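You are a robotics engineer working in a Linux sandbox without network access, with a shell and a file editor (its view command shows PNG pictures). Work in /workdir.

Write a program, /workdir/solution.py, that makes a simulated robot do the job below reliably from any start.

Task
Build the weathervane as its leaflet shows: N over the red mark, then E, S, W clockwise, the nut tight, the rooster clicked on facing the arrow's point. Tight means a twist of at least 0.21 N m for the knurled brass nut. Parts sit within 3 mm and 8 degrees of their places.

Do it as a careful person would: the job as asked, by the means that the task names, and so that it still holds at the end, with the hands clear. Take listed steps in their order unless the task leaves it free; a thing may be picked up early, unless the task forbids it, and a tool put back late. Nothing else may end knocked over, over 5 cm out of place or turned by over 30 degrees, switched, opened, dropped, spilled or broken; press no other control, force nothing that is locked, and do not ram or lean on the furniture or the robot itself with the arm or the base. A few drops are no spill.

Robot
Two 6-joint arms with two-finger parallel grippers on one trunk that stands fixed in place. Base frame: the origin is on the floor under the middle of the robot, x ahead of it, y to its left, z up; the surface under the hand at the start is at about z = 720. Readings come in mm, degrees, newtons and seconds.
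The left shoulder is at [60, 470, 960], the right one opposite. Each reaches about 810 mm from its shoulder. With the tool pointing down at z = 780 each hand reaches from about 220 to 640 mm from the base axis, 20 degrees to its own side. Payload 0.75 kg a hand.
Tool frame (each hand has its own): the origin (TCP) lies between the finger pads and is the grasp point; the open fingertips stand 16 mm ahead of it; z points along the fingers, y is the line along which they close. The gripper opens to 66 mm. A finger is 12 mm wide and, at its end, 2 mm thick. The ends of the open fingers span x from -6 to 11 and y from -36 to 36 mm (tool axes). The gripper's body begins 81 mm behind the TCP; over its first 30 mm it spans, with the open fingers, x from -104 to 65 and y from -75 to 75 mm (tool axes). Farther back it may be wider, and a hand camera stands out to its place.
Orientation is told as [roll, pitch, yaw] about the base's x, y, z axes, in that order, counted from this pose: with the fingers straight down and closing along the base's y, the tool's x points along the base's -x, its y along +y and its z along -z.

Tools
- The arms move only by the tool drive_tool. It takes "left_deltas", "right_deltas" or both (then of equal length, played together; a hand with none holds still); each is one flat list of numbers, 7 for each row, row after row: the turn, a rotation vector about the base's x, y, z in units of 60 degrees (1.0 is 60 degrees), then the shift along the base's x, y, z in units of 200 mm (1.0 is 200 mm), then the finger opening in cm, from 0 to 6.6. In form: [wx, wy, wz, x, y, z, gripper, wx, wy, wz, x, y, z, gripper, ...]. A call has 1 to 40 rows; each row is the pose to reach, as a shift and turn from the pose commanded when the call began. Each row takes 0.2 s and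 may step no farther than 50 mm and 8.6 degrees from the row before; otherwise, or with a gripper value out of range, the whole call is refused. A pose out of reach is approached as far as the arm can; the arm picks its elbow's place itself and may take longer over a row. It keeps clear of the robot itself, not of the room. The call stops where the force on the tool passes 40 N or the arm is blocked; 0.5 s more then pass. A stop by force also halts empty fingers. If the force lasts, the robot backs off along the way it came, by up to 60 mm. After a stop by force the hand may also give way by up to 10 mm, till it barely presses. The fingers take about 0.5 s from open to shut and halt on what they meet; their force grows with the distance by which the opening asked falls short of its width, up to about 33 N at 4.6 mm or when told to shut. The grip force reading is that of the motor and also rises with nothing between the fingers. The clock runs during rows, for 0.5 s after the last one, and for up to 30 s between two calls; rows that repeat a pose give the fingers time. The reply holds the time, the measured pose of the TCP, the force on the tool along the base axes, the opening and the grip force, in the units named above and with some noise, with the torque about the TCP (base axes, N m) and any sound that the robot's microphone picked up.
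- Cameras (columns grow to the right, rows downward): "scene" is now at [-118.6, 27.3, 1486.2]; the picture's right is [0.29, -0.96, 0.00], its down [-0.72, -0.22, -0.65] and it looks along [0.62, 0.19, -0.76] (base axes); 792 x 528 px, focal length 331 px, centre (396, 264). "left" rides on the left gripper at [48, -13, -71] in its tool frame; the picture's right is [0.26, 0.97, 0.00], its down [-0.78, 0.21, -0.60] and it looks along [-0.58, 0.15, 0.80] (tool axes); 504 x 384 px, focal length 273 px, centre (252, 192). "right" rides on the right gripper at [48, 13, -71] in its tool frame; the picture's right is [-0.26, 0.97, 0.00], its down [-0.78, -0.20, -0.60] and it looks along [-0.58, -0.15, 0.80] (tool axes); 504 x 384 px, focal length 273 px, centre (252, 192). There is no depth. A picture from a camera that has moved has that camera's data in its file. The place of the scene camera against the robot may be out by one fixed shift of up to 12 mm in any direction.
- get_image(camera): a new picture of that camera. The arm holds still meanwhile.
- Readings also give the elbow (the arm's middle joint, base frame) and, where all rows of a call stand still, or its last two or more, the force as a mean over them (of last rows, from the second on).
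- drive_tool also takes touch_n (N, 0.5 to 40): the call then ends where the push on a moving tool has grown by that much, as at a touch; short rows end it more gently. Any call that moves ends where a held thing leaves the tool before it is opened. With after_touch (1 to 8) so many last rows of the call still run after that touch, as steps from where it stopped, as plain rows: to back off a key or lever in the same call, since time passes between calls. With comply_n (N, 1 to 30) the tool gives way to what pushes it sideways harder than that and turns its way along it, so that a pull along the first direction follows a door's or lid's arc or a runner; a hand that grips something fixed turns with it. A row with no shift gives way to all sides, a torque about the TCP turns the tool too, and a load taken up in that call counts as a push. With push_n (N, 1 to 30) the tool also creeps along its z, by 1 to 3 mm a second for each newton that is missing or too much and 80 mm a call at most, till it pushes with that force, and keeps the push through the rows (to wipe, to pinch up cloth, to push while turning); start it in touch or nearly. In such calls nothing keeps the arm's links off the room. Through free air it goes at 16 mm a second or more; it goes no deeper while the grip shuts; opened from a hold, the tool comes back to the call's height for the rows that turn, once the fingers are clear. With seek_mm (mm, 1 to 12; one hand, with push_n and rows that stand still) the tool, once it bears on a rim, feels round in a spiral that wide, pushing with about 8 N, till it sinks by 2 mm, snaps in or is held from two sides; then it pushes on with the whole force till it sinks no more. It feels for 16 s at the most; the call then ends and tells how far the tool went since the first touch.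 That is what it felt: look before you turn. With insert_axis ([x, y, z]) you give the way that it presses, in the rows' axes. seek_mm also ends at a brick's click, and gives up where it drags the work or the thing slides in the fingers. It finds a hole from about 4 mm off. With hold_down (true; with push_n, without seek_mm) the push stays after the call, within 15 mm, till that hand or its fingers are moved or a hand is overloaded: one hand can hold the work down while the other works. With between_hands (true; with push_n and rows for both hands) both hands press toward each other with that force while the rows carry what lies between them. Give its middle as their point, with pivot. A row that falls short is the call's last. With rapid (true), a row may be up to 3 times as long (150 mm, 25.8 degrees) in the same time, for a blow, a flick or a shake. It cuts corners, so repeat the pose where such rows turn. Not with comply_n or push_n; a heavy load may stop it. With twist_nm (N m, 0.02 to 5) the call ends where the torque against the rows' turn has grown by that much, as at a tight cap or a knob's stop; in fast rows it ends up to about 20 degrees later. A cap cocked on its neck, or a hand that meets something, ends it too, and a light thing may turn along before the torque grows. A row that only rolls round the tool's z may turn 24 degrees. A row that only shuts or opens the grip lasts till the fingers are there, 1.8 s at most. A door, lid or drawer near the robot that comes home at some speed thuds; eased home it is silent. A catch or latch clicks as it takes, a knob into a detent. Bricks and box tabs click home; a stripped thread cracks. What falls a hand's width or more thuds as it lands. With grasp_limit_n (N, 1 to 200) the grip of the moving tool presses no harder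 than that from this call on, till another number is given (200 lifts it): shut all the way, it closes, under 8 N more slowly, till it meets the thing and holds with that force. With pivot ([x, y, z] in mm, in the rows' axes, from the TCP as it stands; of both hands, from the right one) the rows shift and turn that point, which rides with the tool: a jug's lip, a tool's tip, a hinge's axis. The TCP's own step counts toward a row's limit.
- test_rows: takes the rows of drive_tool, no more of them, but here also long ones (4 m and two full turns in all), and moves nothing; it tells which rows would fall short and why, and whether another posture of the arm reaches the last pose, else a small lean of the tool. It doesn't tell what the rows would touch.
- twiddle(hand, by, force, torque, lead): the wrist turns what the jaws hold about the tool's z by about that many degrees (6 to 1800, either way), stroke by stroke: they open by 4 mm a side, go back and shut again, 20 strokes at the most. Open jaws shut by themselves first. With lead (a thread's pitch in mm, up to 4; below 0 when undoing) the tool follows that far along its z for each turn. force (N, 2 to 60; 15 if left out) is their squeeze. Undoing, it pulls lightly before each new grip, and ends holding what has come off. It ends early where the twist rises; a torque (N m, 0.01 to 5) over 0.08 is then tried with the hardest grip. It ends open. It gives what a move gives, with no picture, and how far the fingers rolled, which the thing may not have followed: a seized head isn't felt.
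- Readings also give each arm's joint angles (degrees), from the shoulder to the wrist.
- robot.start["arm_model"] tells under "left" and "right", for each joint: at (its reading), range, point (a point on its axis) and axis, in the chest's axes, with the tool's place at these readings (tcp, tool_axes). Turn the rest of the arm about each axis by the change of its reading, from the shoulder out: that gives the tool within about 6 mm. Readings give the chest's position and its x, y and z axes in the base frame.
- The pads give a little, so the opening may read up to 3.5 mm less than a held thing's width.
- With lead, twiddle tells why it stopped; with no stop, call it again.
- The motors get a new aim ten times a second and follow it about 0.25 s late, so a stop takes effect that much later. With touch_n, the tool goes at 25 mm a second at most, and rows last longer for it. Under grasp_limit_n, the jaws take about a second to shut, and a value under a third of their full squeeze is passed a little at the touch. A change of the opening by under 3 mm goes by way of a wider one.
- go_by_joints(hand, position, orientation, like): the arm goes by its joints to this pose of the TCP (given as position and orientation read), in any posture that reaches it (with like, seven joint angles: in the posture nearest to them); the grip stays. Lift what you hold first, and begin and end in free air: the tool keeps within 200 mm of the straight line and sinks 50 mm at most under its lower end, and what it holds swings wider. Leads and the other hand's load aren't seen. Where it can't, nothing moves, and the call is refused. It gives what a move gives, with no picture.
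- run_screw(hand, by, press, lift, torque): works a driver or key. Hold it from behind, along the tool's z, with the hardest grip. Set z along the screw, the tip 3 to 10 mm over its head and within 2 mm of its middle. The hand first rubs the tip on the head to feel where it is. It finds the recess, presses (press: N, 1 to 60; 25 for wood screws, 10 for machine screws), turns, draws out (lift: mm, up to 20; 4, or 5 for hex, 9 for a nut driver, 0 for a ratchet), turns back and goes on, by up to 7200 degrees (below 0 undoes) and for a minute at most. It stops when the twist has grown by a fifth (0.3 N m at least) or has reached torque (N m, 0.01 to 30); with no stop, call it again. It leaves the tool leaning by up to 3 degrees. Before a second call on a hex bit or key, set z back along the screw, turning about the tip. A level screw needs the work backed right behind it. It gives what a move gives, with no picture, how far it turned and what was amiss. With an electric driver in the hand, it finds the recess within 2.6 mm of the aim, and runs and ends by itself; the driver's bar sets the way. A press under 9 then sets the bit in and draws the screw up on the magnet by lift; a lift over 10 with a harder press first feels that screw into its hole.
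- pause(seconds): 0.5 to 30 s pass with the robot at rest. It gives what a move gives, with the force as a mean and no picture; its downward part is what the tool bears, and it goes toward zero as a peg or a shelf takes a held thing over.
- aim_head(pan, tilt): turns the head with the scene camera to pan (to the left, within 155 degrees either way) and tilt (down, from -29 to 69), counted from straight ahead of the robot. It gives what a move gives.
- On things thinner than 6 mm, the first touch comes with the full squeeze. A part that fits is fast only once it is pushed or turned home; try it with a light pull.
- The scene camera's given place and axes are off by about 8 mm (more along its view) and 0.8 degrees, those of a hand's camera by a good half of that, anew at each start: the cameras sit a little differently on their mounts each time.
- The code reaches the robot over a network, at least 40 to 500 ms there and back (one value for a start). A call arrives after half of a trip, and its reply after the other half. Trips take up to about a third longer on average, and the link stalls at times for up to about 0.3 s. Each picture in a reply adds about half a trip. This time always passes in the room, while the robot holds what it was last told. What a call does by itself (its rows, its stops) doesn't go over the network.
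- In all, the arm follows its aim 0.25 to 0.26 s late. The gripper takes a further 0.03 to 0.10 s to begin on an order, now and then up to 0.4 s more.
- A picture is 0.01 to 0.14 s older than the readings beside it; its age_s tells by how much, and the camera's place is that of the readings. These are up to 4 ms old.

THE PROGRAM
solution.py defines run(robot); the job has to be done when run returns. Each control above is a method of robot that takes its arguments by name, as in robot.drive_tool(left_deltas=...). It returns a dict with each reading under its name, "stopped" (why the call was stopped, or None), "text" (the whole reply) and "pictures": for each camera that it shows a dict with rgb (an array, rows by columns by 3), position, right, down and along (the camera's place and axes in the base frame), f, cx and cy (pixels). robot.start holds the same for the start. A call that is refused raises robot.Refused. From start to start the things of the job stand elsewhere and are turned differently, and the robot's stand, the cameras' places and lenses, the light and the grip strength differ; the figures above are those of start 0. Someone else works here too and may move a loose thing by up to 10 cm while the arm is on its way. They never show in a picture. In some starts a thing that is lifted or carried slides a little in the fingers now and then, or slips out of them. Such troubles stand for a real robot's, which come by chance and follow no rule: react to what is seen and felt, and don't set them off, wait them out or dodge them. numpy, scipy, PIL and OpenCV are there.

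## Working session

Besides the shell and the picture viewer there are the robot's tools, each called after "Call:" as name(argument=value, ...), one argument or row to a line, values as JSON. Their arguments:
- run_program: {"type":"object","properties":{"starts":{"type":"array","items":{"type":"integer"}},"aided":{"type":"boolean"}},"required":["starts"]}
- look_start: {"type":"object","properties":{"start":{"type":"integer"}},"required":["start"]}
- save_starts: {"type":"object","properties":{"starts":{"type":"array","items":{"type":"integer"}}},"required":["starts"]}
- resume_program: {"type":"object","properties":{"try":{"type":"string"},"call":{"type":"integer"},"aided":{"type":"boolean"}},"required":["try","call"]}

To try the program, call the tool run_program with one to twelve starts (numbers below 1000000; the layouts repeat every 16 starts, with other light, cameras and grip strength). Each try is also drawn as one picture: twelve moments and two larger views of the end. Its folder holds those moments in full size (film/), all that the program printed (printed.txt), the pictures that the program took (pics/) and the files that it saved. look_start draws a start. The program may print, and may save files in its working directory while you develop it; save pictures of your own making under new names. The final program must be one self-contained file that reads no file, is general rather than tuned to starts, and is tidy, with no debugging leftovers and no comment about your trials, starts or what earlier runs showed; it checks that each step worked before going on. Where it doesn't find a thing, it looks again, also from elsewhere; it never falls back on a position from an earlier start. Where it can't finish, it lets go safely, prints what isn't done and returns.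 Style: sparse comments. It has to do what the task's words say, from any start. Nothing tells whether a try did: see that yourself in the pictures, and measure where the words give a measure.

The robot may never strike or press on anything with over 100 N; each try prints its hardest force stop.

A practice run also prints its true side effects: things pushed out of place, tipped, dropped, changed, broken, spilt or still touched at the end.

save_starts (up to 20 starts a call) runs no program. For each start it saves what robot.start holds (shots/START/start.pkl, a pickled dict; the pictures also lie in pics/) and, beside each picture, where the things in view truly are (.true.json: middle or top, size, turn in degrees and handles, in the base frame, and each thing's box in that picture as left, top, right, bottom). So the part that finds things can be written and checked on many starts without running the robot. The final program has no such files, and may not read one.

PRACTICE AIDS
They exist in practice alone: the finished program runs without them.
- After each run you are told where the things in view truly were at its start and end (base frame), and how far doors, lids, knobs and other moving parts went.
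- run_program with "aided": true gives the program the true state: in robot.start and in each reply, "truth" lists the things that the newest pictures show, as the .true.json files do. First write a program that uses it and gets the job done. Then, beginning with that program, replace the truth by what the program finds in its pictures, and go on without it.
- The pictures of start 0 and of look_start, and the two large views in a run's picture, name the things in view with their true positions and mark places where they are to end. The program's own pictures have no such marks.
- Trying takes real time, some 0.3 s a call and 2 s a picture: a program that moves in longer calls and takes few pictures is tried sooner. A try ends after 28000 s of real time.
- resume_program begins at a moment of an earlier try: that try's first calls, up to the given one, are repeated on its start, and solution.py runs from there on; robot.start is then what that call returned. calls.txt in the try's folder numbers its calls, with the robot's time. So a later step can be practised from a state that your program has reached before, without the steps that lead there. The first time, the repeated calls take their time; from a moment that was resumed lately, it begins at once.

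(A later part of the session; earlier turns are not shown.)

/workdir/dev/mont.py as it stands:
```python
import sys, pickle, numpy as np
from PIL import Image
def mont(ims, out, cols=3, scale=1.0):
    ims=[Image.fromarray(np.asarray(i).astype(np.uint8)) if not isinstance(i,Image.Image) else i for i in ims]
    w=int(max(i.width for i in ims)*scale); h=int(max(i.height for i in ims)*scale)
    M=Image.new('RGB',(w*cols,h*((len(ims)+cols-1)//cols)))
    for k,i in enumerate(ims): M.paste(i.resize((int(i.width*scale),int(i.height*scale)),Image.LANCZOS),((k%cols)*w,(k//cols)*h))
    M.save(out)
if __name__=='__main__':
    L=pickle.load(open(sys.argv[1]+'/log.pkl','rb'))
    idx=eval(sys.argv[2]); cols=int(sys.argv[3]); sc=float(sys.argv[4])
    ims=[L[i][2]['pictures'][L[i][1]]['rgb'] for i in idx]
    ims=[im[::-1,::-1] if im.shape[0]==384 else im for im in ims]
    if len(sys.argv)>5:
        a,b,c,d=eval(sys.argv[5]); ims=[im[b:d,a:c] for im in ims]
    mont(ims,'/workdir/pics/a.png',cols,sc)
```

```bash
cd /workdir && cat dev/p7_plan.py dev/p8_find.py
```

```text
# ---------------------------------------------------------------- choosing grips and places

PAD = np.array([2.5, 0.0, 9.0])
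FLIP, ACROSS, QUARTERS, ROUND = (0, 180), (90, 270), (0, 90, 180, 270), tuple(range(0, 360, 15))
HOLDS = {
    # where the pads go (x, z), the part's width there, its turns against the hand, a cost
    "base": [(0, 47, 7.8, QUARTERS, 0), (0, 65, 7.8, QUARTERS, 1.5)],
    "cupola": [(0, 34, 56, QUARTERS, 0)],
    "roof": [(0, 30, 22, QUARTERS, 0)],
    "large ball": [(0, 16, 36, ROUND, 0)],
    "cross": [(0, 16.5, 24, QUARTERS, 0)],
    "small ball": [(0, 12, 27, ROUND, 0)],
    "nut": [(0, 11, 27.5, ROUND, 0)],
    "N": [(0, 37, 5, FLIP, 0), (0, 41, 27, ACROSS, 3)],
    "E": [(0, 37, 5, FLIP, 0), (0, 47, 24.4, ACROSS, 3)],
    "S": [(0, 37, 5, FLIP, 0), (0, 43, 26, ACROSS, 4)],
    "W": [(0, 37, 5, FLIP, 0), (0, 49, 37.4, ACROSS, 3)],
    "arrow": [(0, 13, 18, (0, 15, -15, 30, -30, 180, 165, 195, 150, 210), 0), (0, 32.5, 5.5, ROUND, 4)]
             + [(x, 19, 5, FLIP, 2 + abs(x) / 25) for x in (-50, -25, 25, 50, 72)],
    "rooster": [(0, 48, 6.5, FLIP, 0), (0, 58, 6.5, FLIP, 1.5)],
}
SYMMETRY = {name: HOLDS[name][0][3] for name in ("cupola", "roof", "large ball", "cross", "small ball", "nut", "W")}
STACK = {"cupola": 20, "roof": 72, "large ball": 106, "cross": 134, "small ball": 150, "nut": 170}
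NUT_LOOSE, ARROW_SEAT, ROOSTER_SEAT, PIN, TAB = 176.0, 188.0, 23.0, 11.0, 12.0
SLOTS = {name: rz(turn) @ shift(SLOT_RADIUS, 0, 16 - TAB) @ rz(facing)
         for name, turn, facing in zip(LETTERS, (-90, 180, 90, 0), (180, 180, 0, 0))}
ORDER = [*STACK, *LETTERS, "arrow", "rooster"]
BULK = {"base": [(57, 57, 0, 20), (4, 4, 0, 205)], "cupola": [(28, 28, 20, 72)], "roof": [(36, 36, 72, 85), (18, 18, 85, 106)],
        "large ball": [(17, 17, 106, 134)], "cross": [(77, 7, 134, 150)], "W": [(83, 3, 150, 188)]}
RELAY = 6.0


def alike(name, pose):
    """The poses in which the part looks the same as in this one."""
    return pose @ np.array([rz(turn) for turn in SYMMETRY.get(name, (0,))])


def place(name):
    """Where the leaflet shows a part, seen from the base."""
    if name in LETTERS:
        return raised(SLOTS[name], STACK["cross"])
    return shift(0, 0, STACK.get(name, ARROW_SEAT + ROOSTER_SEAT * (name == "rooster")))


def seat(name, scene):
    """Where a part has to go, given how the part that carries it stands."""
    if name in LETTERS:
        return scene["cross"] @ rz(90 * round(wrap(heading(scene["base"]) - heading(scene["cross"])) / 90)) @ SLOTS[name]
    return raised(scene["arrow"], ROOSTER_SEAT) if name == "rooster" else scene["base"] @ place(name)


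def gates(name):
    """The heights over its place at which a part meets something that it has to slip onto or into."""
    if name in LETTERS or name == "rooster":
        return [PIN if name == "rooster" else TAB]
    height = place(name)[2, 3]
    return [top - height for top in (ROD_TOP, LEDGE) if top > height]


def foreseen(scene, site, name):
    """The scene with the base on the site and everything mounted that comes before this part."""
    return {**scene, "base": site, **{done: site @ place(done) for done in ORDER[:ORDER.index(name)]}}


def over_nut(base, height, turn=0.0):
    """The tool's pose that holds the nut from above with its bottom at this height."""
    return base @ raised(rz(turn), height + 11 + PAD[2]) @ ry(180)


class Plan:
    """One way to take a part and bring it to a goal; grip is the tool's pose in the part's frame."""

    def __init__(self, arm, grip, width, goal):
        self.arm, self.grip, self.width, self.goal = arm, grip, width, goal
        self.opening = min(OPEN, width + 13)


@cache
def grips_for(name):
    """All the tool poses in which the part can be held, with their widths and costs."""
    rows = []
    for x, z, width, turns, cost in HOLDS[name]:
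        fingers = np.concatenate([FINGER_SKIN[s] + (0, s * (width / 2 + 0.8), 0) for s in (-1, 1)])
        for turn, tilt in product(turns, range(-80, 81, 5)):
            inset = 12 * np.sign(tilt) * (name == "cupola")
            grip = shift(x, 0, z) @ rz(turn) @ shift(-inset, 0, 0) @ pointing(0, tilt) @ shift(*-PAD)
            if SHAPES[name].gap(apply(grip, fingers), 1) > 0:
                rows.append((grip, width, cost + (tilt / 40) ** 2 + 0.3 * (tilt < 0)))
    return [np.array(column) for column in zip(*rows)]


def awkward(arm, tools, rise=30):
    return strain(arm.solve([tools, backed(tools, 45), raised(tools, rise)])).max(0)


class Planner:
    """Searches arms, grips and goals for the least awkward way that is in reach and clear."""

    def __init__(self, rig, name, scene, rise=30):
        self.arms, self.name, self.start, self.rise, self.memo = rig.arms, name, scene[name], rise, {}
        rest = {other: pose for other, pose in scene.items() if other != name}
        self.rooms = {arm: Room(rig, arm, rest, others=()) for arm in rig.arms}
        self.grips, self.widths, self.costs = grips_for(name)

    def tight(self, arm, tools, opening, part_pose=None):
        """A cost for how closely the hand passes things along a line of tool poses."""
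        path = arm.line(tools, 16)
        if path is None:
            return np.inf
        gap, room, count = 14, self.rooms[arm], 2 * len(FINGER_SKIN[1])
        for q in path:
            points = arm.skin(arm.frames(q), opening)
            gap = min(gap, room.gap(points[count:], gap + 2) - 2)
            gap = min(gap, 4 * room.gap(points[:count], 4)) if gap >= 3 else gap
            if part_pose is not None and gap >= 3:
                points, shape = apply(inv(part_pose), points), SHAPES[self.name]
                gap = min(gap, shape.gap(points[count:], gap), 8 * shape.gap(points[:count], 2))
            if gap < 3:
                return np.inf
        return ((14 - gap) / 6) ** 2 + 0.3 * strain(path).max()

    def end_cost(self, plan, taking):
        """A cost for coming to the part with open fingers and lifting it, or for lowering it and leaving."""
        pose, rise = (self.start, 30) if taking else (plan.goal, self.rise)
        arm, tool = plan.arm, pose @ plan.grip
        key = arm, plan.width, (tool[:3].round(2) + 0.0).tobytes()
        if key not in self.memo:
            cost = self.tight(arm, [tool, backed(tool, 45)], plan.opening, pose)
            self.memo[key] = cost if cost == np.inf else cost + self.tight(arm, [tool, raised(tool, rise)], plan.width)
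        return self.memo[key]

    def best(self, goals, most=30.0, extra=0.0):
        """The cheapest plan to any of the goals (poses of the part), or None."""
        costs = np.array([self.costs + awkward(arm, self.start @ self.grips) + awkward(arm, goals[:, None] @ self.grips, self.rise)
                          for arm in self.arms])
        costs += np.reshape(extra, (-1, 1))
        stage = np.zeros(costs.shape, int)
        while costs.min() < most:
            a, g, k = np.unravel_index(costs.argmin(), costs.shape)
            plan = Plan(self.arms[a], self.grips[k], self.widths[k], goals[g])
            if stage[a, g, k] == 2:
                plan.cost = costs[a, g, k]
                return plan
            entries = (a, g, k) if stage[a, g, k] else (a, slice(None), k)
            costs[entries] += self.end_cost(plan, not stage[a, g, k]) - 0.3
            stage[entries] += 1
        return None


def mounting(rig, name, scene, most=30.0):
    """The arrow may go on pointing any way, as it can be turned on its pin afterwards."""
    planner, goal = Planner(rig, name, scene, gates(name)[0] + 20), seat(name, scene)
    if name == "arrow":
        return planner.best(np.array([goal @ rz(turn) for turn in ROUND]), most, 3.5 * np.sign(ROUND))
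    return planner.best(alike(name, goal), most)


def crowding(name, points):
    """A cost for a hand's points, seen from the base, coming near what is mounted before this part."""
    before = ORDER[:ORDER.index(name)] + ["base"]
    x, y, z = np.abs(points[..., 0]), np.abs(points[..., 1]), points[..., 2]
    far, near = np.maximum(x, y), np.minimum(x, y)
    gap = np.min([np.maximum(np.maximum(far - a, near - b), np.maximum(low - z, z - high)).min(-1, initial=99)
                  for part in BULK if part in before for a, b, low, high in BULK[part]], 0)
    return np.where(gap < 4, np.inf, (np.maximum(16 - gap, 0) / 6) ** 2)


def outlook(rig, name, scene, sites):
    """For each site of the base, roughly what it would cost to mount the part from where it lies."""
    planner = Planner(rig, name, {other: pose for other, pose in scene.items() if other not in ["base"] + ORDER[:ORDER.index(name)]})
    seats, backs, least = alike(name, place(name)), np.linalg.inv(sites), np.full(len(sites), np.inf)
    seats = seats[::len(seats) // 6 or 1]
    for arm in rig.arms:
        hand = np.concatenate([BODY_SKIN[arm.sign][::3], *(FINGER_SKIN[s][::8] + (0, 12 * s, 0) for s in (-1, 1))])
        hand = np.r_[hand, hand - (0, 0, 45)]
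        costs = planner.costs + awkward(arm, planner.start @ planner.grips)
        picks = np.argsort(costs)[:(costs < (14 if name in LETTERS else RELAY)).sum()]
        for k in picks[::len(picks) // 20 or 1]:
            grip = planner.grips[k]
            cost = costs[k] + planner.end_cost(Plan(arm, grip, planner.widths[k], None), True)
            cost += crowding(name, apply(seats[0] @ grip, hand[:len(hand) // 2])) if name in LETTERS else 0
            if cost < np.inf:
                cost = cost + awkward(arm, sites[:, None] @ seats @ grip, gates(name)[0] + 20).min(1)
                better, points = cost < least, apply(planner.start @ grip, hand)
                points = points[points[:, 2] < sites[0, 2, 3] + ROD_TOP + 15]
                cost = cost[better] + crowding(name, points @ backs[better, :3, :3].swapaxes(1, 2) + backs[better, None, :3, 3])
                least[better] = np.minimum(least[better], cost)
    return least


def board_spots(board, xs, ys):
    return apply(board, [(x, y, BOARD_TOP) for x in xs for y in ys])


def holder_points(board):
    return apply(board, np.concatenate([rect(28, 16, 21, x, y) for x, y in HOLDERS]))


def slab_gap(start, site, points):
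    """How near the base's slab comes to the points while it slides to the site."""
    return min(np.abs(apply(inv(pose), points)[:, :2]).max(1).min() for pose in blend(start, site, 8)) - 57


def in_the_way(scene, site, name):
    points, base = apply(scene[name], SHAPES[name].points[::6]), scene["base"]
    return site is not base and slab_gap(base, site, points) < min(15, slab_gap(base, base, points) - 1)


def rate_sites(rig, scene):
    """Poses that the base can be slid to, and roughly what the job would cost there."""
    base, board = scene["base"], scene["board"]
    loose = [name for name in ORDER if name in scene]
    spots = np.array([frame(p, base[:3, :3]) for p in [base[:3, 3], *board_spots(board, range(-180, 181, 20), range(-80, 81, 20))]])
    reach = np.min([strain(arm.solve(over_nut(spots, NUT_LOOSE + 35, turn))) for arm in rig.arms for turn in QUARTERS], 0)
    sites, costs = [], []
    for k, turn in product(np.flatnonzero(reach < 1.5), range(-60, 61, 15)):
        site = spots[k] @ rz(turn) if k or turn else base
        edge = (np.abs(apply(inv(board) @ site, rect(114, 114, 0))[:, :2]) - (270, 140)).max()
        if site is base or (edge < 12 and slab_gap(base, site, holder_points(board)) > 15):
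            near = [name for name in loose if apart(scene[name], blend(base, site, 2)[0])[0] < 110 + SHAPES[name].radius + apart(base, site)[0] / 2]
            moved = [name for name in near if in_the_way(scene, site, name)]
            if len(moved) < 3:
                sites.append((site, moved))
                costs.append(3 * reach[k] + apart(base, site)[0] / 100 + abs(turn) / 90 + 2 * (site is not base))
    for name in set(loose) - {"arrow"} if sites else ():
        direct = np.minimum(outlook(rig, name, scene, np.array([site for site, _ in sites])), 30 if name in LETTERS else RELAY + 2)
        costs += np.where([name in moved for _, moved in sites], RELAY + 2, direct)
    return [site for site, _ in sites], np.array(costs)


def staging(rig, name, scene, site):
    """A plan that sets the part down on a spot from which it can be mounted on the site, or None."""
    shape, turns = SHAPES[name], SYMMETRY.get(name)
    others = [apply(pose, SHAPES[other].points[::5]) for other, pose in scene.items() if other not in (name, "board")]
    others += [holder_points(scene["board"])] + [apply(pose, SHAPES["base"].points[::12]) for pose in blend(scene["base"], site, 4)]
    tree = cKDTree(np.concatenate(others)[:, :2])
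    yaws = (0,) if turns is ROUND else range(0, 90 if turns is QUARTERS else 360, 15 if turns is QUARTERS else 30)
    poses = np.array([frame(p) @ rz(yaw) for p in board_spots(scene["board"], range(-225, 226, 25), range(-100, 101, 25)) for yaw in yaws])
    outline = shape.points[::len(shape.points) // 40]
    gaps = tree.query(outline @ poses[:, :2, :3].swapaxes(1, 2) + poses[:, None, :2, 3])[0].min(1)
    distances = np.linalg.norm(poses[:, :2, 3] - site[:2, 3], axis=1)
    fine = (gaps > 20) & (distances > 100)
    poses, costs = poses[fine], (np.maximum(50 - gaps, 0) / 20)[fine] ** 2 + (np.maximum(180 - distances, 0) / 35)[fine] ** 2
    grips, _, prices = (column[::5 if turns is ROUND else 2] for column in grips_for(name))
    first, second = [], []
    for arm in rig.arms:
        there = prices + awkward(arm, poses[:, None] @ grips)
        leaving = awkward(arm, alike(name, scene[name])[:, None] @ grips).min(0)
        first.append((there + leaving).min(1, initial=np.inf))
        second.append((there + awkward(arm, alike(name, site @ place(name))[:, None] @ grips, gates(name)[0] + 20).min(0)).min(1, initial=np.inf))
    costs += np.min(first, 0) + 1.5 * np.min(second, 0)
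    planner = Planner(rig, name, scene)
    for _ in range(14 if len(poses) else 0):
        if costs.min() < np.inf:
            pose = poses[costs.argmin()]
            plan = planner.best(alike(name, pose), 16)
            if plan and mounting(rig, name, {**foreseen(scene, site, name), name: pose}, RELAY):
                return plan
            costs += 4 * (np.linalg.norm(poses[:, :2, 3] - pose[:2, 3], axis=1) < 40) * (poses[:, :2, 0] @ pose[:2, 0] > 0.8)
    return None


def shoving(rig, name, scene, goal):
    """A plan that slides or turns a part to the goal without lifting it, or None."""
    plan = Planner(rig, name, scene, 10).best(goal[None])
    poses = [scene[name], *blend(scene[name], goal, 6)]
    return plan if plan and plan.arm.line([pose @ plan.grip for pose in poses], 16) is not None else None


def easiest_letter(rig, names, scene):
    plans = [(mounting(rig, name, scene), name) for name in names]
    return min(plans, key=lambda option: option[0].cost if option[0] else np.inf)


def rehearse(rig, scene, site):
    """What building on the site would cost, and which parts would first have to be set elsewhere."""
    scene, relays = dict(scene), []
    cleared = {name: pose for name, pose in scene.items() if name not in ORDER or not in_the_way(scene, site, name)}
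    if site is not scene["base"] and not shoving(rig, "base", cleared, site):
        return 2000, []
    cost, ahead, letters = 0.0, foreseen(scene, site, "N"), [name for name in LETTERS if name in scene]
    while letters:
        plan, name = easiest_letter(rig, letters, ahead)
        if plan is None:
            return 1000 + 100 * len(letters), []
        cost, ahead[name] = cost + plan.cost + 3 * max(0, plan.cost - RELAY), plan.goal
        letters.remove(name)
    for name in [name for name in ORDER if name in scene and name not in LETTERS]:
        plan = None if in_the_way(scene, site, name) else mounting(rig, name, foreseen(scene, site, name), 16)
        relay = staging(rig, name, scene, site) if plan is None or plan.cost > RELAY + 3 else None
        if relay:
            scene[name] = relay.goal
            relays.append(name)
        cost += RELAY + 2 if relay else plan.cost if plan else 100
    return cost, relays


def choose_site(rig, scene):
    """Where on the board to build, so that the arms can do every step, and which parts to move first."""
    (sites, costs), tried = rate_sites(rig, scene), []
    while len(tried) < min(len(sites), 14) and (len(tried) < 2 or min(tried)[0] > 45 + 3 * len(tried)):
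        k = costs.argmin()
        cost, relays = rehearse(rig, scene, sites[k])
        tried.append((cost + 2 * (sites[k] is not scene["base"]), k, relays))
        costs += [8 * math.exp(-(d / 35) ** 2 - (a / 25) ** 2) for d, a in (apart(sites[k], site) for site in sites)]
    _, k, relays = min(tried, default=(0, None, []))
    return scene["base"] if k is None else sites[k], relays


# ---------------------------------------------------------------- finding the parts

SURE = 0.42
TOUR = (((0, 70), 0, 55, 300), ((0, 70), 40, 40, 240), ((-180, 100), 0, 70, 290), ((-150, -90), -40, 80, 270),
        ((0, 70), -50, 65, 230), ((140, 30), 0, 50, 330))


class Shot:
    """A hand's picture with the arms' postures at the time."""

    def __init__(self, rig, arm):
        self.arm, self.view = arm, rig.snap(arm)
        self.postures = [(other.q, other.opening) for other in rig.arms]


class Finder:
    def __init__(self, rig):
        self.rig, self.parts, self.shots = rig, rig.parts, []
        self.board, self.base = rig.parts["board"], rig.parts["base"]

    def stand_on_board(self, part):
        local = inv(self.board.pose()) @ part.pose()
        self.rig.belief.expect(self.board, part, shift(*local[:2, 3], BOARD_TOP) @ rz(heading(local)), spread(50, 0.2, 0.1, 50))

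    def visit(self, arm, target, bearing, dip, distance):
        """Takes a picture of a point from a direction that is counted from the arm's own."""
        x, y, _ = target - arm.origin[:3, 3]
        wanted = apply(rz(math.degrees(math.atan2(y, x)) + bearing * arm.sign) @ ry(dip), (1, 0, 0))
        if self.rig.face(arm, target[None], (distance, distance + 70), lambda sights: 12 * (1 - sights @ wanted), but=self.parts.values()):
            self.shots.append(Shot(self.rig, arm))
            return self.shots[-1].view

    def survey(self):
        rig = self.rig
        for arm in rig.arms:
            arm.anchor()
            arm.swing([arm.home])
        self.find_board()
        rig.searching = True
        for arm in rig.arms:
            for k, ((x, y), *direction) in enumerate(TOUR):
                view = self.visit(arm, apply(self.board.pose(), (x * arm.sign, y, 30)), *direction)
                if view:
                    rig.fit(arm.camera, view, self.board)
                    rig.fit(arm.camera, view, self.base)
                    if k:
                        rig.fit_fingers(arm, view)
            rig.park(arm)
        self.find_all()
        rig.searching = False

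    def replay(self, shots):
        """Yields the shots, each time with the arms set as they stood then."""
        now = [(arm.q, arm.opening) for arm in self.rig.arms]
        for shot in [*shots, None]:
            for arm, (q, opening) in zip(self.rig.arms, shot.postures if shot else now):
                arm.joints.read(q)
                arm.tool.fade(0.0, FLEX)
                arm.tool.local, arm.opening = np.eye(4), opening
            if shot:
                yield shot

    def find_missing(self):
        pass
```

```bash
cd /workdir && cat dev/p9_job.py dev/m.py dev/harness.py
```

```text
# ---------------------------------------------------------------- the job

TIGHT, STROKE = 0.30, 140.0
JOLT = spread(0.7, 0.7, 1.0, 1.0)
UNDER = np.array([(0, 0, 3), (0, 0, 0), (0, 0, -5), (0, 0, -12)])


class Builder:
    def __init__(self, robot):
        self.rig = Rig(robot)
        self.parts, self.finder = self.rig.parts, Finder(self.rig)
        self.base, self.tight = self.parts["base"], False

    def host(self, name):
        return self.parts["cross" if name in LETTERS else "arrow" if name == "rooster" else "base"]

    def confirm(self, arm, *parts):
        """Looks at the parts, and gives up those that don't stand where they should."""
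        view = self.rig.snap(arm)
        for part in parts:
            fit = self.rig.fit(arm.camera, view, part)
            if fit and fit.score < SURE:
                part.lose()
                raise Trouble("the %s isn't where it was" % part.name)

    def take(self, part, plan):
        rig, arm = self.rig, plan.arm

        def tool(back):
            return backed(part.pose() @ plan.grip, back)

        rig.park(rig.other(arm))
        arm.asked = plan.opening
        rig.travel(arm, arm.solve(tool(45)))
        self.confirm(arm, part)
        arm.slide(tool(14))
        arm.settle(tool(14), PAD, 1.2, 2.5, 3)
        arm.slide(tool(0), step=5)
        arm.settle(tool(0), PAD, 0.8, 0.9, 4)
        if apart(arm.tool.pose(), tool(0))[0] < 3.5:
            arm.grip(0)
        if not -3.5 < arm.opening - plan.width < 2.5:
            self.back_off(arm, plan.opening)
            part.lose()
            raise Trouble("the fingers didn't get the %s" % part.name)
        part.attach(arm.tool)
        part.loosen(spread(1, 0.7, 2, 3))
        arm.held, arm.gripped = part, arm.opening

    def back_off(self, arm, opening):
        arm.grip(opening)
        tool = arm.tool.pose()
        if not arm.slide(backed(tool, 45), step=12):
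            arm.slide(raised(tool, 30), step=12)

    def let_go(self, plan, parent):
        arm, part = plan.arm, plan.arm.held
        arm.relax()
        part.attach(parent)
        arm.held = None
        part.loosen(spread(0.8, 1.5, 1.2, 3))
        self.back_off(arm, plan.opening)

    def shove(self, part, goal):
        """Slides or turns a part without lifting it, with a new grip wherever the arm runs out of room."""
        for _ in range(4):
            scene = self.rig.scene()
            distance, angle = apart(scene[part.name], goal)
            if distance < 9 and angle < 4:
                return
            plans = (shoving(self.rig, part.name, scene, pose) for pose in blend(scene[part.name], goal, 4)[::-1])
            plan = next(filter(None, plans), None)
            if plan is None:
                raise Trouble("no grip to move the %s with" % part.name)
            arm, aim, parent = plan.arm, plan.goal, part.parent
            self.take(part, plan)
            before, ease = part.pose(), 8 if part is self.base else 0
            for _ in range(4):
                arm.slide(*(raised(pose, ease) @ inv(part.local) for pose in blend(before, aim, 6)), step=12, free=False)
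                miss, turn = (plan.goal - part.pose())[:2, 3], wrap(heading(plan.goal) - heading(part.pose()))
                if np.hypot(*miss) < 5 and abs(turn) < 2:
                    break
                before, aim = aim, shift(*0.8 * miss, 0) @ aim @ rz(0.8 * turn)
            self.let_go(plan, parent)
            if part is self.base:
                part.loosen(spread(2, 0, 0, 0))
                self.finder.stand_on_board(part)
            self.confirm(arm, part)

    def watch(self, worker, part, host, target, way):
        """Brings the other hand's camera to look across the direction that is known least."""
        pose, covariance = self.rig.belief.predict(host, part)
        doubt = (host.pose() @ pose)[:3, :2] @ np.linalg.eigh(covariance[:2, :2])[1][:, 1]
        observer = self.rig.other(worker)
        there = self.rig.face(observer, target + UNDER, (170, 220, 280, 350), lambda s: 4 * (s @ doubt) ** 2 + 3 * s[:, 2] ** 2,
                              but=[host, part], others=[None, *way])
        return [observer, worker] if there else [worker]

    def compare(self, arms, part, host):
        """Measures the part against its host from each hand; tells whether both showed as expected."""
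        best = {part: 0, host: 0}
        for arm in arms:
            view = self.rig.snap(arm)
            for thing, shape in [(host, None), (part, None)] + [(host, ROD)] * (host is self.base):
                fit = self.rig.fit(arm.camera, view, thing, shape=shape)
                best[thing] = max(best[thing], fit.score if fit else 0)
        return best[part] > SURE, best[host] > SURE

    def line_up(self, arm, watchers, host, goal):
        """Holds the part at the goal (in the host's frame), looking and correcting until both agree."""
        part = arm.held
        for k in range(5):
            before = inv(host.pose()) @ part.pose()
            part.loosen(0.1 * JOLT)
            seen = self.compare(watchers, part, host)
            for thing, fine in zip((part, host), seen):
                thing.loosen(0 if fine else spread(3, 3 * (thing is part), 5 * (thing is part), 5))
            change = np.linalg.norm((inv(host.pose()) @ part.pose() - before)[:2, 3])
            if k and all(seen) and change < 0.7:
                return
            arm.slide(host.pose() @ raised(goal, 2) @ inv(part.local), step=5)
            arm.settle(host.pose() @ goal @ inv(part.local), part.local[:3, 3], 0.7, 4, 4)
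        if not all(seen):
            raise Trouble("the %s can't be lined up" % part.name)

    def thread(self, arm, host, goal, heights):
        """Lowers the held part through each gate to the goal; tells whether it got there."""
        part = arm.held

        def at(height):
            return host.pose() @ raised(goal, height) @ inv(part.local)

        def over():
            return (inv(host.pose()) @ part.pose() - goal)[2, 3]

        for gate in heights:
            if over() > gate - 3:
                arm.slide(at(gate + 4), step=4, free=False)
                arm.settle(at(gate + 3.5), part.local[:3, 3], 0.4, 3, 3)
                arm.slide(at(gate - 7), step=2, free=False)
            if over() > gate - 3:
                arm.press(4, seek_mm=3)
            if over() > gate - 3:
                return False
        for depth in (3, 7):
            arm.slide(at(-depth), step=6 if over() > 15 else 2, free=False)
            if over() < 1.5:
                return True
        return over() < 3

    def insert(self, plan, host, heights):
        """Carries the held part over its seat, threads it on and lets go."""
        rig, arm, part = self.rig, plan.arm, plan.arm.held
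        goal = inv(host.pose()) @ plan.goal

        def at(height):
            return host.pose() @ raised(goal, height) @ inv(part.local)

        rig.travel(arm, arm.solve(at(heights[0] + 20)))
        part.loosen(JOLT)
        self.compare([arm], part, host)
        way = [q for q in arm.solve([at(h) for h in np.linspace(0, heights[0], 3)]) if q[0] > LOW[0]]
        watchers = self.watch(arm, part, host, apply(plan.goal, (0, 0, heights[0])), way)
        for _ in range(4):
            self.line_up(arm, watchers, host, raised(goal, heights[0] + 8))
            rig.heard = ""
            if self.thread(arm, host, goal, heights) and (part.name != "rooster" or self.click(arm)):
                self.let_go(plan, host)
                return self.compare(watchers, part, host)
            arm.slide(raised(arm.tool.pose(), (at(heights[0] + 12) - arm.tool.pose())[2, 3]), step=4)
            part.loosen(4 * JOLT)
            host.loosen(spread(1, 0.1, 0.1, 2))
        raise Trouble("the %s doesn't go on" % part.name)

    def click(self, arm):
        for force in (6, 12, 18):
            if not self.rig.heard:
                arm.press(force)
        return bool(self.rig.heard)

    def set_down(self, plan):
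        arm, part = plan.arm, plan.arm.held
        self.rig.travel(arm, arm.solve(raised(plan.goal, 30) @ inv(part.local)))
        part.loosen(JOLT)
        self.rig.look(arm, self.parts["board"], part)
        arm.slide(raised(plan.goal, 8) @ inv(part.local), step=5)
        arm.settle(raised(plan.goal, 6) @ inv(part.local), part.local[:3, 3], 2, 3, 2)
        arm.slide(raised(plan.goal, -3) @ inv(part.local), step=2, free=False)
        self.let_go(plan, None)
        self.confirm(arm, part)

    def lift(self, part, plan):
        """Takes a part and raises it clear of whatever it stands on or in."""
        x, y, z = (inv(self.base.pose()) @ part.pose())[:3, 3]
        self.take(part, plan)
        plan.arm.slide(raised(plan.arm.tool.pose(), max(30, ROD_TOP + 20 - z) if np.hypot(x, y) < 10 else 30), step=6)
        self.rig.look(plan.arm, part)

    def relay(self, name, site):
        plan = staging(self.rig, name, self.rig.scene(), site)
        if plan is None:
            raise Trouble("no way to bring the %s within reach" % name)
        self.lift(self.parts[name], plan)
        self.set_down(plan)

    def offset(self, name):
        """How far a part is from its seat: sideways and up (mm), and in its turn (degrees)."""
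        scene = self.rig.scene()
        goals = alike(name, seat(name, scene))
        x, y, z = (inv(goals[0]) @ scene[name])[:3, 3]
        free = name == "arrow" or SYMMETRY.get(name) is ROUND
        return np.hypot(x, y), z, lean(scene[name]) if free else min(apart(goal, scene[name])[1] for goal in goals)

    def seated(self, name):
        aside, over, turn = self.offset(name)
        return aside < 3 and -3 < over < 2.5 + (NUT_LOOSE - STACK["nut"]) * (name == "nut") and turn < 7

    def mount(self, name):
        part, host = self.parts[name], self.host(name)
        if not self.seated(name):
            plan = mounting(self.rig, name, self.rig.scene())
            if plan is None:
                self.relay(name, self.base.pose())
                plan = mounting(self.rig, name, self.rig.scene())
            if plan is None:
                raise Trouble("no grip brings the %s to its place" % name)
            rest = (NUT_LOOSE - STACK["nut"]) * (name == "nut")
            plan.goal = raised(plan.goal, rest)
            self.lift(part, plan)
            if not self.insert(plan, host, [gate - rest for gate in gates(name)])[0]:
                part.lose()
            if not part.known or not self.seated(name):
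                raise Trouble("the %s doesn't sit right" % name)
        part.attach(host)
        part.built = True

    def mount_letter(self):
        names = [name for name in LETTERS if not self.parts[name].built]
        self.mount(easiest_letter(self.rig, names, self.rig.scene())[1])

    def tighten(self):
        """Turns the nut down in strokes of the wrist, with the tool upright over the rod."""
        rig, base, nut = self.rig, self.base, self.parts["nut"]

        def height():
            return (inv(base.pose()) @ nut.pose())[2, 3]

        def posture(arm, over):
            q = arm.solve([over_nut(base.pose(), height() + over, turn) for turn in ROUND])
            return q[np.nan_to_num(np.abs(q[:, 5] + STROKE), nan=999).argmin()]

        arm = min(rig.arms, key=lambda arm: strain(posture(arm, 35)))
        rig.park(rig.other(arm))
        arm.asked = 42
        rig.travel(arm, posture(arm, 35))
        self.compare([arm], nut, base)
        watchers = self.watch(arm, nut, base, apply(nut.pose(), (0, 0, 7)), [posture(arm, 0)])
        arm.slide(arm.frames(posture(arm, 14))[6], step=5)
        self.compare(watchers, nut, base)
        for _ in range(10):
            arm.settle(arm.frames(posture(arm, 0))[6], (0, 0, PAD[2]), 0.5, 1, 5)
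            arm.grip(0)
            if not 24 < arm.opening < 30:
                self.back_off(arm, 42)
                nut.lose()
                raise Trouble("the fingers didn't get the nut")
            turned = self.stroke(arm)
            arm.relax()
            arm.grip(42)
            if self.tight:
                break
            nut.local = raised(nut.local, -turned / 160)
            nut.loosen(spread(0.1, 0.5, 0.3, 10))
            arm.swing([np.r_[arm.q[:5], -STROKE]])
        arm.slide(raised(arm.tool.pose(), 30))
        nut.loosen(spread(0.3, 2, 1, 10))
        self.compare(watchers, nut, base)

    def stroke(self, arm):
        start = arm.q[5]
        path = [np.r_[arm.q[:5], roll] for roll in np.arange(start + 7, STROKE, 7)]
        self.tight = not arm.follow(path, free=False, twist_nm=TIGHT)
        return arm.q[5] - start

    def prepare(self):
        """Slides the base to where the arms can work on it, after moving what would be in the way."""
        site, relays = choose_site(self.rig, self.rig.scene())
        for name in relays:
            self.attempt(self.relay, name, site)
        self.attempt(self.shove, self.base, site)

    def point_arrow(self):
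        self.shove(self.parts["arrow"], seat("arrow", self.rig.scene()))

    def attempt(self, step, *arguments):
        for _ in range(4):
            try:
                self.finder.find_missing()
                return step(*arguments)
            except Trouble as trouble:
                last = trouble
                self.recover(trouble)
        raise last

    def recover(self, trouble):
        print("Trouble:", trouble)
        raise trouble

    def steps(self):
        yield self.finder.survey
        yield self.prepare
        for name in STACK:
            yield partial(self.attempt, self.mount, name)
        yield partial(self.attempt, self.tighten)
        for _ in LETTERS:
            yield partial(self.attempt, self.mount_letter)
        yield partial(self.attempt, self.mount, "arrow")
        yield partial(self.attempt, self.point_arrow)
        yield partial(self.attempt, self.mount, "rooster")


def true_pose(rec,k):
    t=rec.truth[k]; T=tpose(t)
    if t['tilt']>=2 and k!='board':
        B=tpose(rec.truth['board']); p=(inv(B)@T)[:2,3]; over=np.abs(p)-(270,140); n=np.zeros(3); i=over.argmax(); n[i]=np.sign(p[i]); n=B[:3,:3]@n
        R=rot(np.cross(UP,n)*t['tilt']*DEG)@T[:3,:3]; T=frame(np.array(t['centre'])-R@SHAPES[k].middle,R)
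    return T
def t_board(self):
    rec=self.rig.robot; rec.get_image(camera='scene')
    for k in ('board','base'): self.parts[k].set(None,shift(4,-5,0)@true_pose(rec,k),spread(8,.3,.2,2))
def t_all(self):
    rec=self.rig.robot; mark(rec,self.rig,'toured',[(s.arm.side,s.postures) for s in self.shots])
    for k,t in rec.truth.items():
        if k not in ('board','base'): self.parts[k].set(None,true_pose(rec,k),spread(3,.3,.2,1.5) if t['tilt']<2 else spread(3,2,4,5))
    S={}
    for s in self.replay(self.shots):
        for p in self.rig.known():
            if p.name not in ('board','base'):
                f=self.rig.fit(s.arm.camera,s.view,p)
                if f: S.setdefault(p.name,[]).append(int(100*f.score))
    self.shots=[]; rec.say(S)
def t_missing(self):
    rec=self.rig.robot
    for p in self.parts.values():
        if not p.known: rec.say('MISSING',p.name)
def run(robot):
    import os
    rec=Rec(robot); st=int(os.getcwd().split('start')[-1]); instrument(rec)
    if TRUTH: Finder.find_board,Finder.find_all,Finder.find_missing=t_board,t_all,t_missing
    try:
        b=Builder(rec); first=0
        if RESUME: first=restore_job(rec,b,RESUME)
        for k,step in enumerate(b.steps()):
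            if first<=k<=LAST:
                step(); mark_job(rec,b,k+1)
        for a in b.rig.arms: b.rig.park(a)
    except Exception: _tb.print_exc(limit=-4,file=__import__('sys').stdout)
    finally: rec.save()


# ---- development only
import pickle as _pickle, time as _time, traceback as _tb
np.set_printoptions(precision=1, suppress=True, linewidth=200)
NAMES={'weathervane base':'base','louvred cupola':'cupola','copper roof':'roof','large copper ball':'large ball','compass cross':'cross','small copper ball':'small ball','north letter':'N','east letter':'E','south letter':'S','west letter':'W','vane arrow':'arrow','knurled brass nut':'nut','painted rooster':'rooster','grey parts board':'board'}
def tpose(t):
    k=NAMES[t['name']]; z=t['foot_top_z'][0] if t['tilt']<2 else t['centre'][2]-t['size'][2]/2
    return shift(*t['centre'][:2],z)@rz(t['yaw'])@shift(6.5*(k=='rooster'),0,0)
class Rec:
    def __init__(s, robot):
        s.robot=robot; s.start=robot.start; s.Refused=robot.Refused; s.log=[('start',{},robot.start)]; s.truth={}; s.n=0; s.np=0; s.t0=_time.time(); s.t=0; s.see(robot.start)
    def see(s,r):
        s.t=r.get('t',s.t)
        for t in r.get('truth') or []:
            if t['name'] in NAMES: s.truth[NAMES[t['name']]]=t
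    def __getattr__(s,name):
        f=getattr(s.robot,name)
        def g(**kw):
            r=f(**kw); s.n+=1; s.see(r); s.last=r
            c=dict(r)
            if r.get('pictures'):
                s.np+=1; c['pictures']={k:{**p,'rgb':cv2.imencode('.png',p['rgb'])[1]} for k,p in r['pictures'].items()}
            s.log.append((name,kw,c))
            if r.get('stopped') or 'heard' in r.get('text',''): s.say('!!',name,[l[:110] for l in r['text'].split('\n') if not l.startswith(('left','right','chest','head ','t:'))])
            return r
        return g
    def save(s): _pickle.dump(s.log,open('log.pkl','wb'))
    def say(s,*a,loud=False):
        line='[%d %.0fs %.0fr] '%(s.n,s.t,_time.time()-s.t0)+' '.join(map(str,a))
        with open('trace.txt','a') as f: f.write(line+'\n')
        if loud: print(line,flush=True)
def tr(rec,k):
    t=rec.truth[k]; return '%s true %s yaw %s tilt %s z %s'%(k,t['centre'],t['yaw'],t['tilt'],t['foot_top_z'])
def ps(T): return '(%.1f %.1f %.1f y%.1f l%.1f)'%(*T[:3,3],heading(T),lean(T))
def sc(fits): return ' '.join('%s:%.2f'%(p.name[:5],f.score) for p,f in fits.items() if f)
def mark(rec,rig,label,extra=None):
    N=rig.belief.nodes; ix=lambda n:None if n is None else N.index(n)
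    S=dict(n=rec.n,start=rec.start,P=rig.belief.covariance,nodes=[(ix(n.parent),n.local) for n in N],truth=rec.truth,extra=extra,
        parts={k:{a:v for a,v in vars(p).items() if a not in('belief','parent','local','slot','shape')} for k,p in rig.parts.items()},
        arms=[dict(offsets=a.joints.offsets,q=a.q,held=a.held and a.held.name,v={k:getattr(a,k) for k in('mount','gripped','asked','opening','way','bias','band','aim','wanted','reply')}) for a in rig.arms])
    _pickle.dump(S,open('ck_%s.pkl'%label,'wb')); rec.say('== mark',label) if not label.isdigit() else None
def restore(rec,path,rig=None):
    S=_pickle.load(open(path,'rb')); rec.start=S['start']; rec.n=S['n']; rec.truth=S['truth']; rig=rig or Rig(rec); N=rig.belief.nodes
    rig.belief.covariance=S['P']
    for n,(p,l) in zip(N,S['nodes']): n.parent=None if p is None else N[p]; n.local=l
    for k,v in S['parts'].items(): vars(rig.parts[k]).update(v)
    for a,d in zip(rig.arms,S['arms']):
        a.joints.offsets=d['offsets']; a.joints.read(d['q']); a.held=d['held'] and rig.parts[d['held']]; vars(a).update(d['v'])
    rig.extra=S['extra']
    return rig
def d6(T): return untwist(T)*[1,1,1,57.3,57.3,57.3]
def mark_job(rec,b,k): mark(rec,b.rig,str(k),dict(k=k,tight=b.tight)); rec.say('== step',k,'cpu %.0f'%_time.process_time())
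def restore_job(rec,b,path):
    restore(rec,path,b.rig); b.tight=b.rig.extra['tight']; return b.rig.extra['k']
def ds(p): return 'NONE' if not p else '%s%d w%.0f x%.0f(%.1f)'%(p.arm.side[0].upper(),round(180-lean(p.grip)),p.width,apply(p.grip,PAD)[0],p.cost)
def trel(rec,k,host='base'):
    if k not in rec.truth or host not in rec.truth: return '-'
    T=inv(tpose(rec.truth[host]))@tpose(rec.truth[k]); return 'T(%.0f %.0f %.0f y%.0f l%d)'%(*T[:3,3],heading(T),rec.truth[k]['tilt'])
def instrument(rec):
    fits=[]
    def wrap_(cls,name,after,before=None):
        f=getattr(cls,name)
        def g(self,*a,**k):
            x=before and before(self,*a,**k); r=f(self,*a,**k); after(self,r,x,*a,**k); return r
        setattr(cls,name,g)
    def scores():
        t=' '.join(fits); fits.clear(); return t
    def on_fit(self,r,x,cam,view,part,*a,**k):
        fits.append('%s.%s:%s'%('LR'[cam is self.arms[1].camera],'rod' if k.get('shape') else part.name[:3],'-' if r is None else int(100*r.score))); del fits[:-14]
    wrap_(Rig,'fit',on_fit)
    rel=lambda p,h:ps(inv(h.pose())@p.pose())
    wrap_(Builder,'take',lambda s,r,x,part,plan:rec.say('took',part.name,ds(plan),'open',plan.arm.opening,scores(),'err',d6(inv(plan.grip)@inv(part.local))[:3]),lambda s,*a:fits.clear())
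    wrap_(Builder,'lift',lambda s,r,x,part,plan:rec.say(' lifted',scores(),'in hand',d6(plan.grip@part.local),plan.arm.opening))
    wrap_(Builder,'compare',lambda s,r,x,arms,part,host:rec.say('  see',x,scores(),rel(part,host),trel(rec,part.name,host.name)),lambda s,arms,part,host:rel(part,host))
    wrap_(Builder,'thread',lambda s,r,x,arm,host,goal,h:rec.say(' thread',r,d6(inv(host.pose()@goal)@arm.held.pose()),arm.reply[arm.side+'_force'],trel(rec,arm.held.name,host.name)))
    wrap_(Builder,'set_down',lambda s,r,x,plan:rec.say(' set down',scores(),ps(x.pose()),tr(rec,x.name)),lambda s,plan:plan.arm.held)
    wrap_(Builder,'shove',lambda s,r,x,part,goal:rec.say('shoved',scores(),ps(part.pose()),'goal',ps(goal),tr(rec,part.name),loud=True))
    wrap_(Builder,'mount',lambda s,r,x,name:rec.say('mounted',name,np.array(s.offset(name)),trel(rec,name),loud=True))
    wrap_(Builder,'stroke',lambda s,r,x,arm:rec.say(' stroke %.0f'%r,arm.q,arm.opening,arm.reply[arm.side+'_moment'],s.tight,trel(rec,'nut'),tr(rec,'base')))
    wrap_(Arm,'press',lambda s,r,x,*a,**k:rec.say('  pressed',a,k,'moved',(s.tool.pose()-x)[:3,3]),lambda s,*a,**k:s.tool.pose())
```

View /workdir/start0/pics/000_scene.png

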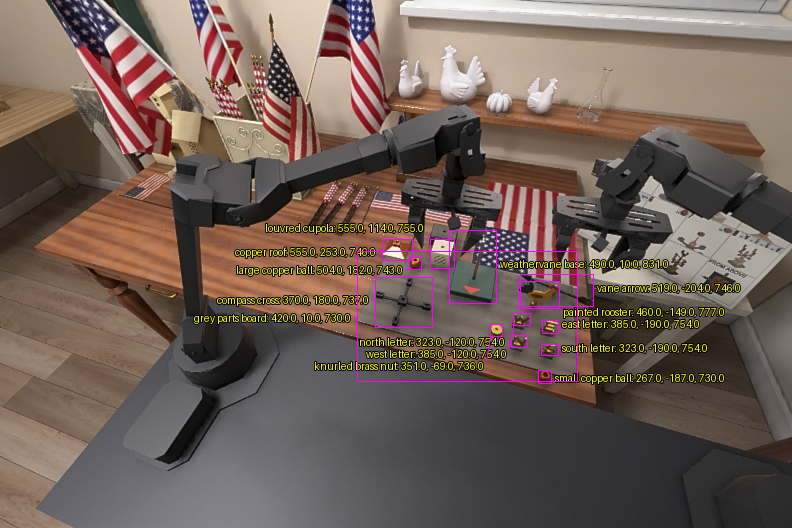

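```bash
cd /workdir && cat dev/rp.py dev/show.py dev/t5.py dev/t6.py; ls shots | head -50; ls runs/018_start9 runs/017_start1; du -sh runs; df -h . | tail -1
```

```text
"""replay: b,rec,F=replay('018_start7',4[,upto step]) ; F = list of (call, view, part, prior, cov, found, shape)"""
import glob,pickle,os,sys,cv2,numpy as np,traceback
sys.path.insert(0,'/workdir/dev')
from mont import mont
class End(Exception): pass
class Tape:
    Refused=type('Refused',(Exception,),{})
    def __init__(s,L,i): s.L,s.i,s.start=L,i,L[0][2]
    def __getattr__(s,name):
        def g(**kw):
            s.i+=1
            if s.i>=len(s.L) or s.L[s.i][0]!=name: raise End('tape: %d %s'%(s.i,name))
            r=dict(s.L[s.i][2])
            if r.get('pictures'): r['pictures']={k:{**p,'rgb':cv2.imdecode(p['rgb'],1)} for k,p in r['pictures'].items()}
            return r
        return g
def replay(run,k,last=None,own=False,stop=None):
    d=sorted(glob.glob('/workdir/runs/%s*'%run))[0]; G={'__name__':'x'}; os.chdir('/tmp')
    src=''.join(open(f).read() for f in sorted(glob.glob('/workdir/dev/p[0-9]_*.py'))+['/workdir/dev/harness.py','/workdir/dev/m.py']) if own else open(d+'/solution.py').read()
    exec(compile(src,'sol','exec'),G); L=pickle.load(open(d+'/log.pkl','rb'))
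    if stop: L=L[:stop+1]
    tape=Tape(L,0); rec=G['Rec'](tape); G['instrument'](rec); F=[]; R=G['Rig']; f0=R.fit
    if os.path.exists('trace.txt'): os.remove('trace.txt')
    def fit(self,cam,view,part,*a,**kw):
        p,c=self.belief.predict(cam,part); cov=self.covers(cam.pose(),part); r=f0(self,cam,view,part,*a,**kw); F.append((rec.n,view,part,p,c,r,kw.get('shape') or part.shape,cov)); del F[:-40]; return r
    R.fit=fit
    if G.get('TRUTH'): G['Finder'].find_board,G['Finder'].find_all,G['Finder'].find_missing=G['t_board'],G['t_all'],G['t_missing']
    b=G['Builder'](rec)
    if k: G['restore_job'](rec,b,d+'/ck_%d.pkl'%k); tape.i=rec.n
    try:
        for j,step in enumerate(b.steps()):
            if k<=j<=(k if last is None else last): step()
    except Exception as e: print('ended:',repr(e),rec.n); (traceback.print_exc(limit=-3) if not isinstance(e,(End,G['Trouble'])) else None)
    return b,rec,F,G
def pic(G,e,scale=3,half=60):
    n,view,part,p,c,r,shape,cov=e; im=cv2.resize(view.rgb,None,fx=scale,fy=scale,interpolation=cv2.INTER_CUBIC)
    for T,col in ((p,(0,255,255)),(r and r.pose,(0,255,0))):
        if T is not None:
            t=G['Trace'](view,shape,T,cov,400)
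            for q in (view.project(G['apply'](T,t.points))+.5)*scale-.5: cv2.circle(im,(int(q[0]*16),int(q[1]*16)),12,col,-1,cv2.LINE_AA,4)
    x,y=(np.clip(view.project(G['apply'](p,shape.middle)),half,view.size-half)*scale).astype(int); h=half*scale
    im=np.ascontiguousarray(im[y-h:y+h,x-h:x+h][::-1,::-1]); cv2.putText(im,'%d %s %s'%(n,part.name,r and round(r.score,2)),(4,16),0,.55,(255,255,255),2); return im
def tell(G,e):
    n,view,part,p,c,r,shape,cov=e
    print(n,part.name,r and round(r.score,2),'sd',np.sqrt(np.diag(c))*[1,1,1,57,57,57],'off',r and G['d6'](G['inv'](p)@r.pose))
import sys,glob
sys.path.insert(0,'/workdir/dev')
from mont import mont
from PIL import Image
d=sorted(glob.glob('/workdir/runs/%s*'%sys.argv[1]))[0]
fs=[f for f in sorted(glob.glob(d+'/pics/*.png'),key=lambda f:int(f.split('/')[-1].split('_')[0]))]
sel=eval('fs[%s]'%sys.argv[2]) if ':' in sys.argv[2] else [f for n in eval('[%s]'%sys.argv[2]) for f in fs if int(f.split('/')[-1].split('_')[0])==n]
print([f.split('/')[-1] for f in sel])
ims=[Image.open(f).rotate(0 if 'scene' in f else 180) for f in sel]
if len(sys.argv)>5: ims=[i.crop(eval(sys.argv[5])) for i in ims]
mont(ims,'/workdir/pics/a.png',int(sys.argv[3]) if len(sys.argv)>3 else 3,float(sys.argv[4]) if len(sys.argv)>4 else .9)
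from rp import *
import rp
for run in sys.argv[1:]:
    d=sorted(glob.glob('/workdir/runs/%s*'%run))[0]
    src=open(d+'/solution.py').read(); G={'__name__':'x'}; exec(compile(src,'sol','exec'),G); os.chdir('/tmp')
    L=pickle.load(open(d+'/log.pkl','rb')); rec=G['Rec'](Tape(L,0)); R=G['Rig']; f0=R.fit; f1=R.fit_fingers; out=[]
    def fit(self,cam,view,part,*a,**kw):
        p,c=self.belief.predict(cam,part); r=f0(self,cam,view,part,*a,**kw)
        if part.name in('board','base') and r:
            o=G['untwist'](G['inv'](p)@r.pose); out.append('%s %.2f L%d m%.1f'%(part.name,r.score,r.trace.length,np.sqrt(o@np.linalg.solve(c+G['FIT_NOISE'],o))))
        return r
    def ff(self,arm,view):
        r=f1(self,arm,view); print(rec.n,arm.side[0],arm.q.round(),' '.join(out),'fing %.2f'%r.score,'|',arm.joints.offsets,G['d6'](G['inv'](arm.mount)@arm.camera.local)[:3],G['d6'](G['inv'](arm.origin)@arm.stand.pose())[:3]); out.clear(); return r
    R.fit=fit; R.fit_fingers=ff
    G['Finder'].find_board,G['Finder'].find_all,G['Finder'].find_missing=G['t_board'],G['t_all'],G['t_missing']
    b=G['Builder'](rec); b.finder.survey()
    print(run,{p.name[:4]:(p.pose()-G['true_pose'](rec,p.name))[:3,3].round(1).tolist() for p in b.rig.known()})
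from rp import *
d='/workdir/runs/018_start9'
src=open(d+'/solution.py').read(); G={'__name__':'x'}; exec(compile(src,'sol','exec'),G); os.chdir('/tmp')
L=pickle.load(open(d+'/log.pkl','rb')); tape=Tape(L,0); rec=G['Rec'](tape); R=G['Rig']
b=G['Builder'](rec); G['restore_job'](rec,b,d+'/ck_10.pkl'); tape.i=rec.n; a=b.rig.arms[0]; inv=G['inv']; A=G['Arm']
np.set_printoptions(precision=2,suppress=True,linewidth=200)
s0=A.send; n0=R.snap
def send(self,aims,**k):
    r=s0(self,aims,**k)
    if self is a and 489<rec.n<516: c=G['joints_for'](inv(a.origin)@a.aim); print(rec.n,'%.1f'%rec.t,len(aims),'want',a.wanted[[0,1,2,3,4]],'q-want',(a.q-a.wanted)[:5],'cmd+sag-q',(c+G['sag'](c)-a.q)[:5],'way',a.way[:5].round(1),'bias',a.bias[:5])
    return r
def snap(self,arm):
    v=n0(self,arm)
    if arm is a and 489<rec.n<516: print(rec.n,'   picture q-want',(a.q-a.wanted)[:5])
    return v
A.send=send; R.snap=snap
b.mount_letter(); print(a.band)
0
1
10
11
12
13
14
15
2
3
4
5
6
7
8
9
runs/017_start1:
calls.txt
ck_1.pkl
ck_toured.pkl
film
film.png
log.pkl
pics
printed.txt
solution.py
trace.txt

runs/018_start9:
calls.txt
ck_1.pkl
ck_10.pkl
ck_11.pkl
ck_12.pkl
ck_13.pkl
ck_2.pkl
ck_3.pkl
ck_4.pkl
ck_5.pkl
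ck_6.pkl
ck_7.pkl
ck_8.pkl
ck_9.pkl
ck_toured.pkl
film
film.png
log.pkl
pics
printed.txt
solution.py
trace.txt
1018M	runs
/dev/vda        252G  2.5G   79G   3% /
```

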